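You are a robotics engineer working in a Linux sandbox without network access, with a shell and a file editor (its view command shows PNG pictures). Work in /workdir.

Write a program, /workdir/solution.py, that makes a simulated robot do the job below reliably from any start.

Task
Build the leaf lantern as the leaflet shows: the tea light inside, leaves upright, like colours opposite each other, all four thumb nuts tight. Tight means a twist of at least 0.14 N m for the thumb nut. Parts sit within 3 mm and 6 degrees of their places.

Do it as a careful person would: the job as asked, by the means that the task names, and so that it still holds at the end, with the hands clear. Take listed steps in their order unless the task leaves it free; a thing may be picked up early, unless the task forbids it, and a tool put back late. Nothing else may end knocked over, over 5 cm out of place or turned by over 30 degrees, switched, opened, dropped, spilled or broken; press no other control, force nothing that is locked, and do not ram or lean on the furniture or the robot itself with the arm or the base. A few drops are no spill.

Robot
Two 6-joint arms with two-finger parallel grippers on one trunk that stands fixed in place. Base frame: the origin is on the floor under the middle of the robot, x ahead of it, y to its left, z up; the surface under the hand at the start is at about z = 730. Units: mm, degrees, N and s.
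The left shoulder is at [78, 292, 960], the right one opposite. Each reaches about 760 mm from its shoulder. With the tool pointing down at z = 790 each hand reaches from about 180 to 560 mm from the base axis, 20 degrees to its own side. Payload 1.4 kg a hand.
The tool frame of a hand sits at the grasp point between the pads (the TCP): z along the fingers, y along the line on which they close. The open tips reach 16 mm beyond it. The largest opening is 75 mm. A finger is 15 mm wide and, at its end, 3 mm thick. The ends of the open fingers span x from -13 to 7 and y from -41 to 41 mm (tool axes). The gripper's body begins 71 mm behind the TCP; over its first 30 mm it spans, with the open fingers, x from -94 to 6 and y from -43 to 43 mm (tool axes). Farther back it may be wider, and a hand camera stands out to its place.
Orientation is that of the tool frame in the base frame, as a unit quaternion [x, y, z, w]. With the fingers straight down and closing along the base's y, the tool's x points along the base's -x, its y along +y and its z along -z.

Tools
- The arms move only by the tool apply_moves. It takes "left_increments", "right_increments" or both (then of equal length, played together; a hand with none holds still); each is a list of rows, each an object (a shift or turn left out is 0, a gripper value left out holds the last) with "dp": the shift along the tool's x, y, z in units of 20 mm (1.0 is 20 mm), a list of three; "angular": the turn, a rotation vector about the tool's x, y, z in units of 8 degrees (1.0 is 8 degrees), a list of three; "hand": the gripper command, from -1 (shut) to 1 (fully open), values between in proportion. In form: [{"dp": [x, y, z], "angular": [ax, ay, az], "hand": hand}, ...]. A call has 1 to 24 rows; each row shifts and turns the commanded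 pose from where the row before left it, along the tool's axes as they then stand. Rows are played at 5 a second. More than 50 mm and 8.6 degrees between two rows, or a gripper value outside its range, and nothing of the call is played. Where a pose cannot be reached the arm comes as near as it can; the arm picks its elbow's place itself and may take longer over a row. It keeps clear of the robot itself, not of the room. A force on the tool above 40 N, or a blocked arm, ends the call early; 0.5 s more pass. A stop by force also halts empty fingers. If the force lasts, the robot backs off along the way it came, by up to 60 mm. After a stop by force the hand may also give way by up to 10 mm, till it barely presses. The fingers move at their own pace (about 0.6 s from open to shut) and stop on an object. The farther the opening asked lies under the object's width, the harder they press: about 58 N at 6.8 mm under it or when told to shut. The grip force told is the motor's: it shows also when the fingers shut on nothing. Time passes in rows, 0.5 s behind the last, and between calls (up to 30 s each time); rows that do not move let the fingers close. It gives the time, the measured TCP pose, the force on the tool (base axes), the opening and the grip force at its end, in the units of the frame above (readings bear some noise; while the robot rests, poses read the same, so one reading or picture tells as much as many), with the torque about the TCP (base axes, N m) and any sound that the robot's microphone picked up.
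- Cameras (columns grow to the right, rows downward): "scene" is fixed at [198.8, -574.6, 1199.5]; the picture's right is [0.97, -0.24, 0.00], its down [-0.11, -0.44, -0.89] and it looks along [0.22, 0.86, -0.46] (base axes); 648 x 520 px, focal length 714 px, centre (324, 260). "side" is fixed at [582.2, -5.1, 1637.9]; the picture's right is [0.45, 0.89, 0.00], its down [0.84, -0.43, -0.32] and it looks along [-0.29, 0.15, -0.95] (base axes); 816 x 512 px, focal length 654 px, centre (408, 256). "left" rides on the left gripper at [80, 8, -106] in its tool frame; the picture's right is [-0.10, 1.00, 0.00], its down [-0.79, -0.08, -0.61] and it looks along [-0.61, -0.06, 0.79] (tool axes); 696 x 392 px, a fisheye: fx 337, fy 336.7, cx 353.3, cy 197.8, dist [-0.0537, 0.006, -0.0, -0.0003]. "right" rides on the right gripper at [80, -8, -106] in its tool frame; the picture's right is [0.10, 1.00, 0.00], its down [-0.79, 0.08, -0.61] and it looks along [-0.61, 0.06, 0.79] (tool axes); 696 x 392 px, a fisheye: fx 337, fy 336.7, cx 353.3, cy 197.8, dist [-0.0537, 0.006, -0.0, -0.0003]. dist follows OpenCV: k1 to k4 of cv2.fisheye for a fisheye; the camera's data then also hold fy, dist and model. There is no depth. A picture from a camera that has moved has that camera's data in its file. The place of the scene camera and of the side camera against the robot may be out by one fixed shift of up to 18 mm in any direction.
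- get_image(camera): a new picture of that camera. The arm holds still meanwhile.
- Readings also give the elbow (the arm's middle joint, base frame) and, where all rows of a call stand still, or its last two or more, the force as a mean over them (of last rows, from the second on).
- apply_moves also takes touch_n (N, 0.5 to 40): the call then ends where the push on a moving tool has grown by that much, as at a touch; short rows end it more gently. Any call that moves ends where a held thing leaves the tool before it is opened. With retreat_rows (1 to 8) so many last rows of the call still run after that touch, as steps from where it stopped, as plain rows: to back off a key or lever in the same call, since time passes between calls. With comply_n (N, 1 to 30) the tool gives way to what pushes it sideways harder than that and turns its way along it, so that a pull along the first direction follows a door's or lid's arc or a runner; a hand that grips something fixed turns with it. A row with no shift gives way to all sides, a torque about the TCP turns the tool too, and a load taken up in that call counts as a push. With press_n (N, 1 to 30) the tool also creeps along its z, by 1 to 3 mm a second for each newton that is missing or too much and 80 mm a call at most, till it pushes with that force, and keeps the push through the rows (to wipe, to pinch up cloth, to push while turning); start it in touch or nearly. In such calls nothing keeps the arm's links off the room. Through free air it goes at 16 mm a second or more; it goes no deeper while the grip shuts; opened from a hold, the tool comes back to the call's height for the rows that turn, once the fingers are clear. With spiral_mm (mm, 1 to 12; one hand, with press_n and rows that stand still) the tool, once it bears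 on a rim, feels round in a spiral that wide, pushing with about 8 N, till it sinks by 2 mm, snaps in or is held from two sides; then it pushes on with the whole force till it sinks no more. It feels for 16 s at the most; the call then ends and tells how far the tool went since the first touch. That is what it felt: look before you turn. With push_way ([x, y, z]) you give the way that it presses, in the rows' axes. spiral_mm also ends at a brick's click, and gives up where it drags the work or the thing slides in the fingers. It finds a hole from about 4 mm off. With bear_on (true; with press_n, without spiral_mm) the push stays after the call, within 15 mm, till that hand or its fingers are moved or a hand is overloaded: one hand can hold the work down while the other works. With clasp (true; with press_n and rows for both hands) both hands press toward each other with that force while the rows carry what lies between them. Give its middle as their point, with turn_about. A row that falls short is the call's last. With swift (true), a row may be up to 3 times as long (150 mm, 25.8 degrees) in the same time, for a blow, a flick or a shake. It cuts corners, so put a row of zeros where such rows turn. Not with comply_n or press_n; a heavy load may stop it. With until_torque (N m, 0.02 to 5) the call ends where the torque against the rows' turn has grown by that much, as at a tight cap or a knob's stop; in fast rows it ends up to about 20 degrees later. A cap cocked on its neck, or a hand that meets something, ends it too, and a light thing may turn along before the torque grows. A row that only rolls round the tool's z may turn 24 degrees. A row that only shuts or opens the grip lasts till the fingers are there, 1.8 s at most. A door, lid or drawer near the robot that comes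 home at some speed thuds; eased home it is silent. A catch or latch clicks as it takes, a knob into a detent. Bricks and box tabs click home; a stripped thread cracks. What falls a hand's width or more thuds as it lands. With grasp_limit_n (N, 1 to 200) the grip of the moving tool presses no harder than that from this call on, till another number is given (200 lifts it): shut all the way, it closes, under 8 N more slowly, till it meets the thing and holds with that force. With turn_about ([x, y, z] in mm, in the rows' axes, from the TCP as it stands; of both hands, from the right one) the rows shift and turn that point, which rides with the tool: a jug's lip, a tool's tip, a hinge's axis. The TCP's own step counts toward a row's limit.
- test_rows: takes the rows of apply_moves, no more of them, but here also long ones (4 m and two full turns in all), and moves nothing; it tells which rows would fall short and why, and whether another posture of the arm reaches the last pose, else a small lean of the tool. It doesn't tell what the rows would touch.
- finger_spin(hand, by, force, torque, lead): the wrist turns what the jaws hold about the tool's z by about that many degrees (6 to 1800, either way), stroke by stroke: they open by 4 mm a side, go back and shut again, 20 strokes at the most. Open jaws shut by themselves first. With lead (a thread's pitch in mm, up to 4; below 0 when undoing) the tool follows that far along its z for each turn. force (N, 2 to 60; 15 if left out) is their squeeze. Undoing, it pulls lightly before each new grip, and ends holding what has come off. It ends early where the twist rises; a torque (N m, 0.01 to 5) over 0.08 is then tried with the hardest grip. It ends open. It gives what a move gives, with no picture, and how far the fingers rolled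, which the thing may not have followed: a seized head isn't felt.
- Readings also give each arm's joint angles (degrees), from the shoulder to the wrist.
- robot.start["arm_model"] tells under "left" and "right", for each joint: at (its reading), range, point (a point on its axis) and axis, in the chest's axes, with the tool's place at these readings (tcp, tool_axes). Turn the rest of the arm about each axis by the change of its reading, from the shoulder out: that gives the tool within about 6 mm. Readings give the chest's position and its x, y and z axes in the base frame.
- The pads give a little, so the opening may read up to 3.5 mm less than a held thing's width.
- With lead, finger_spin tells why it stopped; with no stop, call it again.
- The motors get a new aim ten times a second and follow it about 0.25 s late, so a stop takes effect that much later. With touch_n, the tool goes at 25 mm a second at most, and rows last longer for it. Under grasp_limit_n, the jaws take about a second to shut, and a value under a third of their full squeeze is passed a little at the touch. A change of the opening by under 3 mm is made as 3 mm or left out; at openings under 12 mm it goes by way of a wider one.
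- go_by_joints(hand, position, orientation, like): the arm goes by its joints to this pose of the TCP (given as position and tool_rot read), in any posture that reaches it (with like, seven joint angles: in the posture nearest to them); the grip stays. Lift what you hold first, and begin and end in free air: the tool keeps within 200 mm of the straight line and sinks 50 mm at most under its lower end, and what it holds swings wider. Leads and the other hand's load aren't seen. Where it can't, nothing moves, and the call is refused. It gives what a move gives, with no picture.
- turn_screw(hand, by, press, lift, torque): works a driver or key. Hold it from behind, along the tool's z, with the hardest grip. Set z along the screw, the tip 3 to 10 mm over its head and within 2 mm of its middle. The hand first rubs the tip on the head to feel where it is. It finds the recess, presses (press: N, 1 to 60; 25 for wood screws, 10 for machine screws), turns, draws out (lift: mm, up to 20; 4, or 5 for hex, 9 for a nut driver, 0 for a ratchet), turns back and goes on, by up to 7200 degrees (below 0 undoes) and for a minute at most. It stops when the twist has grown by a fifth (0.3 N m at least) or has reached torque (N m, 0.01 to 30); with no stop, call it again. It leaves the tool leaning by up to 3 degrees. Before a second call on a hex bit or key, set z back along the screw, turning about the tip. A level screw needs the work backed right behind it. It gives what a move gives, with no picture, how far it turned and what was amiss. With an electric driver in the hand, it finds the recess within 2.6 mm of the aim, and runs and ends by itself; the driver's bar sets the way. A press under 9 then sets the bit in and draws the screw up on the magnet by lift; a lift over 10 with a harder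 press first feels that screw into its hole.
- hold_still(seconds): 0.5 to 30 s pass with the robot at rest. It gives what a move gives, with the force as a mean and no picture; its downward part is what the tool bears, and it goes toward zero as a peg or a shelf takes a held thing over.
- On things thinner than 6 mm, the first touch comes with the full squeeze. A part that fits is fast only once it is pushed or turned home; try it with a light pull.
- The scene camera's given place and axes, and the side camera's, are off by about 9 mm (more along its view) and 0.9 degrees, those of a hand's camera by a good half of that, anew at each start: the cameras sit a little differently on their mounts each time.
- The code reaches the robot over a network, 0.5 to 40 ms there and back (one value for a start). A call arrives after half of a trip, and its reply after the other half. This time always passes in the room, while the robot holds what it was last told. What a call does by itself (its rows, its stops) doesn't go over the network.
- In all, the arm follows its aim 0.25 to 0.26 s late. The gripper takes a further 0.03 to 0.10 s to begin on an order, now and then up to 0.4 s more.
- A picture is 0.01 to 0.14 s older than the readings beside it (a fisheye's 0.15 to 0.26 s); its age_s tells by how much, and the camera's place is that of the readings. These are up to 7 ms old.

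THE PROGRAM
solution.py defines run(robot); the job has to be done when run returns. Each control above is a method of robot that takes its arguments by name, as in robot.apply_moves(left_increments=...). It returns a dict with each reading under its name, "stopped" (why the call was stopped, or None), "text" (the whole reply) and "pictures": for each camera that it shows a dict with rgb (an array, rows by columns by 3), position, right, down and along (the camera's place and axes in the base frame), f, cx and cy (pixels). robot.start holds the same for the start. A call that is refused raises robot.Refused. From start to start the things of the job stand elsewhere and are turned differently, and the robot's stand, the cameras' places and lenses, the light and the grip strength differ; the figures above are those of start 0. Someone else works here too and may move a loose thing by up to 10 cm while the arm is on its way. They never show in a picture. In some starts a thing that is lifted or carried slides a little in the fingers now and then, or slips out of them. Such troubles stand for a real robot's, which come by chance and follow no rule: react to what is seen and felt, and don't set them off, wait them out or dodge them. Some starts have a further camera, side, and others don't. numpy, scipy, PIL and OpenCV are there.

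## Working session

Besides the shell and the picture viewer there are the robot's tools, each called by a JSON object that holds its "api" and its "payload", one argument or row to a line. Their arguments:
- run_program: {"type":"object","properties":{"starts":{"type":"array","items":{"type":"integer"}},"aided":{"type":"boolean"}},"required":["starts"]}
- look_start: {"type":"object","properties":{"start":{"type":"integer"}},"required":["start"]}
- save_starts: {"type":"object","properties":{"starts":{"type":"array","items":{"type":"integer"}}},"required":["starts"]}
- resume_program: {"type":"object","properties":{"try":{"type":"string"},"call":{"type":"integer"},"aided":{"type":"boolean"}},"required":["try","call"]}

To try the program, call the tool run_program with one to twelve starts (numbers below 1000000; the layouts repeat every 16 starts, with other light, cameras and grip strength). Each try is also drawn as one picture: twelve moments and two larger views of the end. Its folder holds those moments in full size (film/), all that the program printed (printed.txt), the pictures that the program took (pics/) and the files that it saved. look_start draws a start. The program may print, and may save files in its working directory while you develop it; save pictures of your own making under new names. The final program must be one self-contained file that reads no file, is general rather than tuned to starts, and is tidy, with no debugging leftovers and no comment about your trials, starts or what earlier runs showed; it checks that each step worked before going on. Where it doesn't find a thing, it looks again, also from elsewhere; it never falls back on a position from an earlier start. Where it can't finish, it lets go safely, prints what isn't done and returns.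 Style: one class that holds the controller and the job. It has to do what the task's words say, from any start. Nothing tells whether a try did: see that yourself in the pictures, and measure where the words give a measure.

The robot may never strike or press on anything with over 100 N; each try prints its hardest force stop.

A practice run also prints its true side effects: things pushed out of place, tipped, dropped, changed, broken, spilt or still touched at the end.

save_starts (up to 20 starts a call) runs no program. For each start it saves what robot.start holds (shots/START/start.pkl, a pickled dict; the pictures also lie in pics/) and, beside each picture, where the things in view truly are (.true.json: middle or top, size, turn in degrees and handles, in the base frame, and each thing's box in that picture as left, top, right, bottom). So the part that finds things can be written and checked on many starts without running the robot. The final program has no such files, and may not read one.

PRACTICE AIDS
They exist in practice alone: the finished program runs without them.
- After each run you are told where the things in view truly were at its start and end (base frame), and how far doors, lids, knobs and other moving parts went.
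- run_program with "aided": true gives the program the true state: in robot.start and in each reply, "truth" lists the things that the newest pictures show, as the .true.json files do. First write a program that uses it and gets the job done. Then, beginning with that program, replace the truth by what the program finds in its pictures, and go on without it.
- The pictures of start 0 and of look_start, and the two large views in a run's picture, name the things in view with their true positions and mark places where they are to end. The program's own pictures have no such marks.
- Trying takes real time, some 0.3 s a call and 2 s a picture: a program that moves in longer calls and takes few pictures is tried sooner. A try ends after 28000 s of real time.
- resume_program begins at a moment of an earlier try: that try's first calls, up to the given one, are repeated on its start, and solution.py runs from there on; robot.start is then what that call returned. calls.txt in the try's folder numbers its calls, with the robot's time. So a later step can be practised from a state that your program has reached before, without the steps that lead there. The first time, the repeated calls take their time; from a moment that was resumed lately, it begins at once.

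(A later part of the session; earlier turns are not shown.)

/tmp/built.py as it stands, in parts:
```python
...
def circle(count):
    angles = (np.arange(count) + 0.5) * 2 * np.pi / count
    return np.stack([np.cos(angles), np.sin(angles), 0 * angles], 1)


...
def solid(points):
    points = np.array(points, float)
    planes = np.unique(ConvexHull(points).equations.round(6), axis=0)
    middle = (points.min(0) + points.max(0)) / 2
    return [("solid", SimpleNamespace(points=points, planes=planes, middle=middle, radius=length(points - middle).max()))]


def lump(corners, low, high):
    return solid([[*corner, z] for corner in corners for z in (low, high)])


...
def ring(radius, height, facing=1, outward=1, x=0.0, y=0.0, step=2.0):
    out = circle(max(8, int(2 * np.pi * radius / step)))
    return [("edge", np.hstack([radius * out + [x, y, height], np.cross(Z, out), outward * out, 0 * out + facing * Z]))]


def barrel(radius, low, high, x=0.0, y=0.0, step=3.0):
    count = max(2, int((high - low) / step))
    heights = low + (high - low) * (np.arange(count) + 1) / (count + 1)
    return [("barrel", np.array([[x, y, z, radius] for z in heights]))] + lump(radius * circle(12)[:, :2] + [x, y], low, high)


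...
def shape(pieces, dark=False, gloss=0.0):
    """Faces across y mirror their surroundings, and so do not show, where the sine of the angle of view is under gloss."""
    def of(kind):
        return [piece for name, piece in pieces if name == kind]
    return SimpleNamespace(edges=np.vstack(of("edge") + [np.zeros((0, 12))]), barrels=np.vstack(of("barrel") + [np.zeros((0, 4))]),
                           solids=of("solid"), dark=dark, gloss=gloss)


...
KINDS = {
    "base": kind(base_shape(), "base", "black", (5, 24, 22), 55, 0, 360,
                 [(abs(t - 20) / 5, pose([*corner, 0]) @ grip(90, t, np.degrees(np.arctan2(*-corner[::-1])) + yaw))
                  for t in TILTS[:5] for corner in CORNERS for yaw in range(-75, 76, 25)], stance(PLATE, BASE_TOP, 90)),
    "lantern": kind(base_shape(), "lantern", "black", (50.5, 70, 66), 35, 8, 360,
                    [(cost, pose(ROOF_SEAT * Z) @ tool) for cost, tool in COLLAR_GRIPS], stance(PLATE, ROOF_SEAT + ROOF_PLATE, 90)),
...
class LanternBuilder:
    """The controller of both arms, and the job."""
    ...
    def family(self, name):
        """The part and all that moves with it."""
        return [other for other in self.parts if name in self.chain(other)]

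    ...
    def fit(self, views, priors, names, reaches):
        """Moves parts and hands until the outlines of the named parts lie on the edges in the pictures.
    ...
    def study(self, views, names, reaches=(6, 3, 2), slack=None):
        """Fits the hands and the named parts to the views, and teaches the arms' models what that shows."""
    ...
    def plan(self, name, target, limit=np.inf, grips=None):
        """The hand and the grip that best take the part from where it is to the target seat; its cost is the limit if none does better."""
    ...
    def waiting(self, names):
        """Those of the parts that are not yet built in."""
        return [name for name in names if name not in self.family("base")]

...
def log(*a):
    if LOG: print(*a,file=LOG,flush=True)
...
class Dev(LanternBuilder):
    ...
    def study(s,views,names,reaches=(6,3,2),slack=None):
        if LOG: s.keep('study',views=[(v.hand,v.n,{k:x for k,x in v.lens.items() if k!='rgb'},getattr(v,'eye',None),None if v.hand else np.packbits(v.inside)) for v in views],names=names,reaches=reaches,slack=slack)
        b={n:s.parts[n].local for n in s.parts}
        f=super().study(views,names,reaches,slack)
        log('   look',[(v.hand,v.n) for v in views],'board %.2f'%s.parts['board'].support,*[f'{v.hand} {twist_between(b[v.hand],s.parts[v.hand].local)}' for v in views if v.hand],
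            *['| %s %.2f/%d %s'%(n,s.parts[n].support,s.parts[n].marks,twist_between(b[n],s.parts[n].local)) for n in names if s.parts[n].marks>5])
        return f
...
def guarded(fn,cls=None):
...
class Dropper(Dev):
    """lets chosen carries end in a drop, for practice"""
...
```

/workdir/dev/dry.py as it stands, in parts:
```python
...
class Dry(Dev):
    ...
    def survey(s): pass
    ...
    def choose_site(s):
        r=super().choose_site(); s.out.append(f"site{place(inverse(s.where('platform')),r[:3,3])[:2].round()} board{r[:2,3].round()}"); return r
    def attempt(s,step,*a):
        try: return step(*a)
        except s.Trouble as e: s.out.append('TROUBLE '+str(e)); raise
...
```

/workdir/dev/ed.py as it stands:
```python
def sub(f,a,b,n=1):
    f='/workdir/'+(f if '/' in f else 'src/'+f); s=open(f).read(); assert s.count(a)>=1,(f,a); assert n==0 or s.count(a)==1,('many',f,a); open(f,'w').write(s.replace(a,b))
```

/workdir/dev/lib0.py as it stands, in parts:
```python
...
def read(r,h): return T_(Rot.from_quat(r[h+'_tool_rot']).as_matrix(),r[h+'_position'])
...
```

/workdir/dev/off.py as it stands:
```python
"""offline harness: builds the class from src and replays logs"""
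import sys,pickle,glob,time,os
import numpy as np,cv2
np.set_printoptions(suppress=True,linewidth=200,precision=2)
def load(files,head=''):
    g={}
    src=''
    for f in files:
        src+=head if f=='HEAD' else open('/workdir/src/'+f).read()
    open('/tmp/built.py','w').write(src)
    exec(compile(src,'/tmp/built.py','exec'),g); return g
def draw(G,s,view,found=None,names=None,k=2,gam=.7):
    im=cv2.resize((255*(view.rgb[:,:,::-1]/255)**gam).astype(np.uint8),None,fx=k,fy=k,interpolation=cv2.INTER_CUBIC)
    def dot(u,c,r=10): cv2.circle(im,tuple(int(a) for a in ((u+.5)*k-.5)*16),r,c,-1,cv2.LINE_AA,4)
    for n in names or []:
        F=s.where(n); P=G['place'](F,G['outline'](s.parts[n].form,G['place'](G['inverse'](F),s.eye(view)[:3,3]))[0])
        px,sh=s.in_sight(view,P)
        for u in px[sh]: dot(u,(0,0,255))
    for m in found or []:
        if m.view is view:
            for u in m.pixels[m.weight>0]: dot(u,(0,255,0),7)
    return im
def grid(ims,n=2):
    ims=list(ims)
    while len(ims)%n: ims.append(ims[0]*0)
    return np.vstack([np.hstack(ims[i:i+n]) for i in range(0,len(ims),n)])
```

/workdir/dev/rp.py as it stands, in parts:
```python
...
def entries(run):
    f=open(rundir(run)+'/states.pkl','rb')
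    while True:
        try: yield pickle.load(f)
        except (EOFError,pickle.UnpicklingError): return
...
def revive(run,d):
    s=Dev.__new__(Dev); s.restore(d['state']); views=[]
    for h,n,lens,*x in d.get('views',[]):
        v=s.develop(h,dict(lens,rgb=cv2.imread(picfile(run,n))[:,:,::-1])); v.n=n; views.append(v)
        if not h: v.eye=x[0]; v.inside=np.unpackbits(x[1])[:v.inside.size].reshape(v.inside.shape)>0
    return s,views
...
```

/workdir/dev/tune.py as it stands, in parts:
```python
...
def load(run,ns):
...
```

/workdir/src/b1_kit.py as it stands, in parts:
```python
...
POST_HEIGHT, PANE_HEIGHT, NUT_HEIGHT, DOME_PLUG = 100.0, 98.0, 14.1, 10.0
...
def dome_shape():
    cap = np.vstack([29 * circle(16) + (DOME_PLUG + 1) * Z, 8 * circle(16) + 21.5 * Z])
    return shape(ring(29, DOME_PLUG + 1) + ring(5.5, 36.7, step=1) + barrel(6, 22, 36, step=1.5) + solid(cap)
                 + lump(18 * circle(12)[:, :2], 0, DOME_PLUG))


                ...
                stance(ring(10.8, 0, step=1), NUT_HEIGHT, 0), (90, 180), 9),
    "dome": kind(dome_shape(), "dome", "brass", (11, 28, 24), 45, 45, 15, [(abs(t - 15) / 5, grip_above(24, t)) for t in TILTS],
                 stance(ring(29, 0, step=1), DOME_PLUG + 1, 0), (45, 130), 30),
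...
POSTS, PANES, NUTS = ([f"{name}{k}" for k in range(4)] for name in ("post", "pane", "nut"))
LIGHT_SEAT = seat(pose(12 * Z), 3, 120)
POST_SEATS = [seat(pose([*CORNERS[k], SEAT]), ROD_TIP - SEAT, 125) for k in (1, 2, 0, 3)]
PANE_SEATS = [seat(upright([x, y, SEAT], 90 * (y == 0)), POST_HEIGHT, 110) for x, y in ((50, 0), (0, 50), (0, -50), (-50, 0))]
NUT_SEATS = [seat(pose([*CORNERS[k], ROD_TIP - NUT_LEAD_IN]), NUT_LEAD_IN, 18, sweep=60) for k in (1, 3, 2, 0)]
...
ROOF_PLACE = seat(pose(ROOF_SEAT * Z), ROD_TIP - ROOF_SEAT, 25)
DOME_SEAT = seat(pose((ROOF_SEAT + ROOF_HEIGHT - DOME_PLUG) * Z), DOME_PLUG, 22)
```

View /workdir/v/a.png

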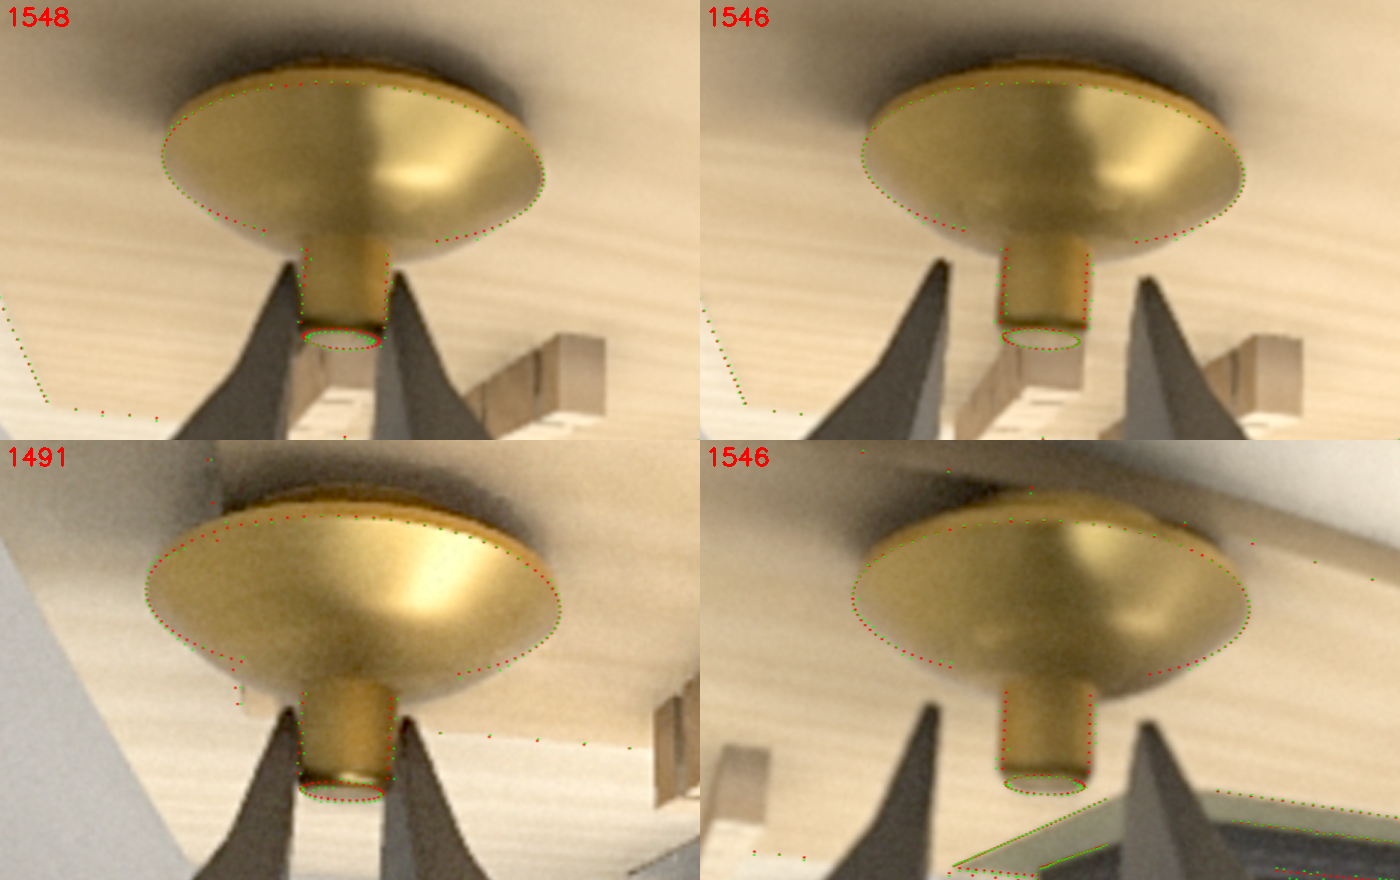

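```bash
cd /workdir/dev; python - <<'E'
import json,glob
for t in json.load(open(glob.glob('/workdir/shots/0/**/*side.true.json',recursive=True)[0])):
    if 'dome' in t['name']: print(t)
E
cat > t19.py <<'E'
from rp import *
L=[]
for run in ['034_start%d'%k for k in (80,81,84,85,89,90,91,93,94,95)]:
    E=[d for d in entries(run) if d['tag']=='study' and d['views'][0][0] and d['names'][0]=='dome']
    for d in E[1:3]+E[-5::2]:
        s,v=revive(run,d); s.study(v,d['names'],d['reaches'],d['slack']); L.append((s,v,s.parts['dome'].local))
def form(P):
    cap=np.vstack([P['r']*circle(16)+z*Z for z in(P['lo'],P['hi'])]+[P['mr']*circle(16)+17*Z,8*circle(16)+P['ct']*Z])
    return shape(ring(P['r'],P['hi'])+ring(P['r'],P['lo'],-1)+ring(P['tr'],P['top'],step=1)+barrel(P['k'],22,36,step=1.5)+solid(cap)+lump(18*circle(12)[:,:2],0,10))
def score(P,f=None):
    f=f or form(P); o=[]
    for s,v,l in L:
        p=s.parts['dome']; p.form=f; p.local=l
        s.fit(v,{'dome':(l,np.diag(np.square(p.slack)))},['dome'],(3,2)); o.append(p.support)
    return np.array(o)
o=score(0,KINDS['dome'].form); print('old',o.mean(),np.percentile(o,[5,50]))
P=dict(r=29,hi=11,lo=8.5,tr=5.5,top=36.7,k=6.5,mr=21,ct=22); b=score(P).mean()
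for rnd in range(2):
    for k,st in dict(lo=.7,hi=.6,r=.3,k=.2,top=.4,tr=.4,mr=2).items():
        for sg in(1,-1):
            while True:
                Q=dict(P,**{k:P[k]+sg*st}); c=score(Q).mean()
                if c>b+.002: P,b=Q,c
                else: break
    print(P,b,np.percentile(score(P),[5,50]))
E
python t19.py
```

```text
old 0.7311505917106764 [0.63 0.73]
{'r': 29, 'hi': 11, 'lo': 11.299999999999997, 'tr': 5.5, 'top': 36.7, 'k': 6.9, 'mr': 23, 'ct': 22} 0.8738116713286794 [0.75 0.89]
{'r': 29, 'hi': 11, 'lo': 10.599999999999998, 'tr': 5.5, 'top': 36.7, 'k': 6.9, 'mr': 23, 'ct': 22} 0.8778950288873796 [0.75 0.89]Traceback (most recent call last):
  File "<stdin>", line 3, in <module>
TypeError: string indices must be integers, not 'str'
```

```bash
cd /workdir/dev; sed -i 's/P=dict(r=29,hi=11,lo=8.5,tr=5.5,top=36.7,k=6.5,mr=21,ct=22)/P=dict(r=29,hi=12.5,lo=10,tr=6,top=37.7,k=7,mr=23,ct=22)/' t19.py; python t19.py; grep -h -A3 -o '"name": "lantern dome".\{0,200\}' /workdir/shots/0/pics/*side.true.json | head -2 | cut -c1-250; python - <<'E'
import json,glob
for f in glob.glob('/workdir/shots/0/**/*.true.json',recursive=True):
    d=json.load(open(f)); d=d if isinstance(d,list) else d.get('things',d)
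    print([t for t in d if 'dome' in t['name']])
E
```

```text
old 0.7311505917106764 [0.63 0.73]
{'r': 29, 'hi': 11.9, 'lo': 12.099999999999998, 'tr': 5.6, 'top': 37.300000000000004, 'k': 7, 'mr': 23, 'ct': 22} 0.8604405645209582 [0.72 0.88]
{'r': 29, 'hi': 11.3, 'lo': 12.099999999999998, 'tr': 5.6, 'top': 37.300000000000004, 'k': 6.8, 'mr': 23, 'ct': 22} 0.866392552933087 [0.73 0.88]
"name": "lantern dome", "centre": [190.0, 109.0, 757.0], "size": [58.0, 58.0, 37.0], "yaw": 77.0, "tilt": 0, "foot_top_z": [739.0, 776.0], "box": [367, 167, 380, 199]}, {"name": "thumb nut", "centre": [251.0, 66.0, 746.0],
[{'name': 'lantern dome', 'centre': [190.0, 109.0, 757.0], 'size': [58.0, 58.0, 37.0], 'yaw': 77.0, 'tilt': 0, 'foot_top_z': [739.0, 776.0], 'box': [367, 167, 380, 199]}]
[{'name': 'lantern dome', 'centre': [190.0, 109.0, 757.0], 'size': [58.0, 58.0, 37.0], 'yaw': 77.0, 'tilt': 0, 'foot_top_z': [739.0, 776.0], 'box': [134, 318, 188, 358]}]
[{'name': 'lantern dome', 'centre': [190.0, 109.0, 757.0], 'size': [58.0, 58.0, 37.0], 'yaw': 77.0, 'tilt': 0, 'foot_top_z': [739.0, 776.0], 'box': [460, -36, 529, 33]}]
[{'name': 'lantern dome', 'centre': [190.0, 109.0, 757.0], 'size': [58.0, 58.0, 37.0], 'yaw': 77.0, 'tilt': 0, 'foot_top_z': [739.0, 776.0], 'box': [251, -47, 314, 8]}]
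```

```bash
cd /workdir/dev; python - <<'E'
exec(open('t19.py').read().split("o=score(0")[0])
for lo,hi in((10,12),(10,11.3),(10.5,11.5),(9.5,11),(11,11)):
    o=score(dict(r=29,hi=hi,lo=lo,tr=5.5,top=36.9,k=6.9,mr=23,ct=22)); print(lo,hi,o.mean().round(3),np.percentile(o,[5,50]))
cap=np.vstack([r*circle(16)+z*Z for r,z in((29,11),(23,17),(8,22))])
o=score(0,shape(ring(29,11)+ring(5.5,36.9,step=1)+barrel(6.9,22,36,step=1.5)+solid(cap)+lump(18*circle(12)[:,:2],0,10))); print('single',o.mean(),np.percentile(o,[5,50]))
E
```

```text
10 12 0.745 [0.57 0.75]
10 11.3 0.808 [0.65 0.83]
10.5 11.5 0.856 [0.73 0.88]
9.5 11 0.764 [0.61 0.74]
11 11 0.872 [0.75 0.88]
single 0.8898109904273522 [0.79 0.89]
```

```bash
cd /workdir/dev; python - <<'E'
from ed import sub
sub('b1_kit.py','''    cap = np.vstack([29 * circle(16) + (DOME_PLUG + 1) * Z, 8 * circle(16) + 21.5 * Z])
    return shape(ring(29, DOME_PLUG + 1) + ring(5.5, 36.7, step=1) + barrel(6, 22, 36, step=1.5) + solid(cap)''','''    cap = np.vstack([radius * circle(16) + height * Z for radius, height in ((29, DOME_PLUG + 1), (23, 17), (8, 22))])
    return shape(ring(29, DOME_PLUG + 1) + ring(5.5, 36.9, step=1) + barrel(6.9, 22, 36, step=1.5) + solid(cap)''')
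sub('b1_kit.py','"brass", (11, 28, 24)','"brass", (12.3, 28, 24)')
E
cat > x14.py <<'E'
TRIES=5
Dropper.odds=dict(light=.5,post=.25,roof=.5,nut=.55,dome=.8)
_vp=LanternBuilder.viewpoints
Dropper.viewpoints=lambda s,p:_vp(s,p)[:12]
def job(s):
    gone=[]
    def go(*a):
        try: return s.attempt(*a)
        except s.Trouble as e:
            print('GIVEUP',end=' '); log('** GIVEUP')
            for n in list(s.missing): del s.missing[n]; gone.append(n)
            if s.handled in s.parts and s.handled not in s.family('base'): gone.append(s.handled)
            s.attempt(s.stand_down)
    s.survey(); s.site=s.choose_site()
    if "light" in s.parts and s.plan("light", LIGHT_SEAT, 15).hand: go(s.install,['light'],LIGHT_SEAT)
    s.attempt(s.clear_site); s.attempt(s.bring_to,s.site,s.drag_base,14)
    if 'light' not in gone: go(s.install,['light'],LIGHT_SEAT)
    for p in POST_SEATS:
        if s.waiting([n for n in POSTS if n not in gone]): go(s.install,[n for n in POSTS if n not in gone],p)
    if not s.waiting(POSTS):
        for p in PANE_SEATS: go(s.install,[n for n in PANES if n not in gone],p)
    go(s.install,['roof'],ROOF_PLACE)
    for p in NUT_SEATS[:3]: go(s.install,[n for n in NUTS if n not in gone],p)
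    if 'roof' in s.family('base'): go(s.install,['dome'],DOME_SEAT)
run=guarded(job,Dropper)
E
cd ..; sh dev/mk.sh dev/x8.py; cd dev; (python dry.py 5 2>&1 | tail -2 | cut -c1-300 & python dry.py 0 2>&1 | tail -2 | cut -c1-300; wait); cd ..; sh dev/mk.sh dev/x14.py
```

```text
5 [500.  22.] 76s site[415. -40.] board[-85. -62.] ASIDE nut1:r10 ASIDE nut2:l10 ASIDE nut3:l10 ASIDE dome:r10 drag light:r25 post2:l45 post3:l25 post1:l25 post0:l20 pane0:r25 pane1:r20 pane2:r15r-11 pane3:r23r-21 roof:l20 (blind) nut2:r10 [r180 NOPIN c51] nut3:l10 [l180 NOPIN c51] nut0:l20 [l135 NO
0 [350. 122.] 83s site[395.  20.] board[  45. -102.] drag ASIDE light:r0 light:r25 post3:l30 post1:l20 post0:l20 post2:l20 pane0:r30 pane1:l25 pane2:r15 pane3:r15 roof:l20 nut0:r10 [r180 NOPIN c52] nut2:l10 [l180 NOPIN c50] nut3:l40 [l180 NOPIN c51] nut1:r15 [r180 NOPIN c50] [r90 pin40 c25] [l180 pi
```

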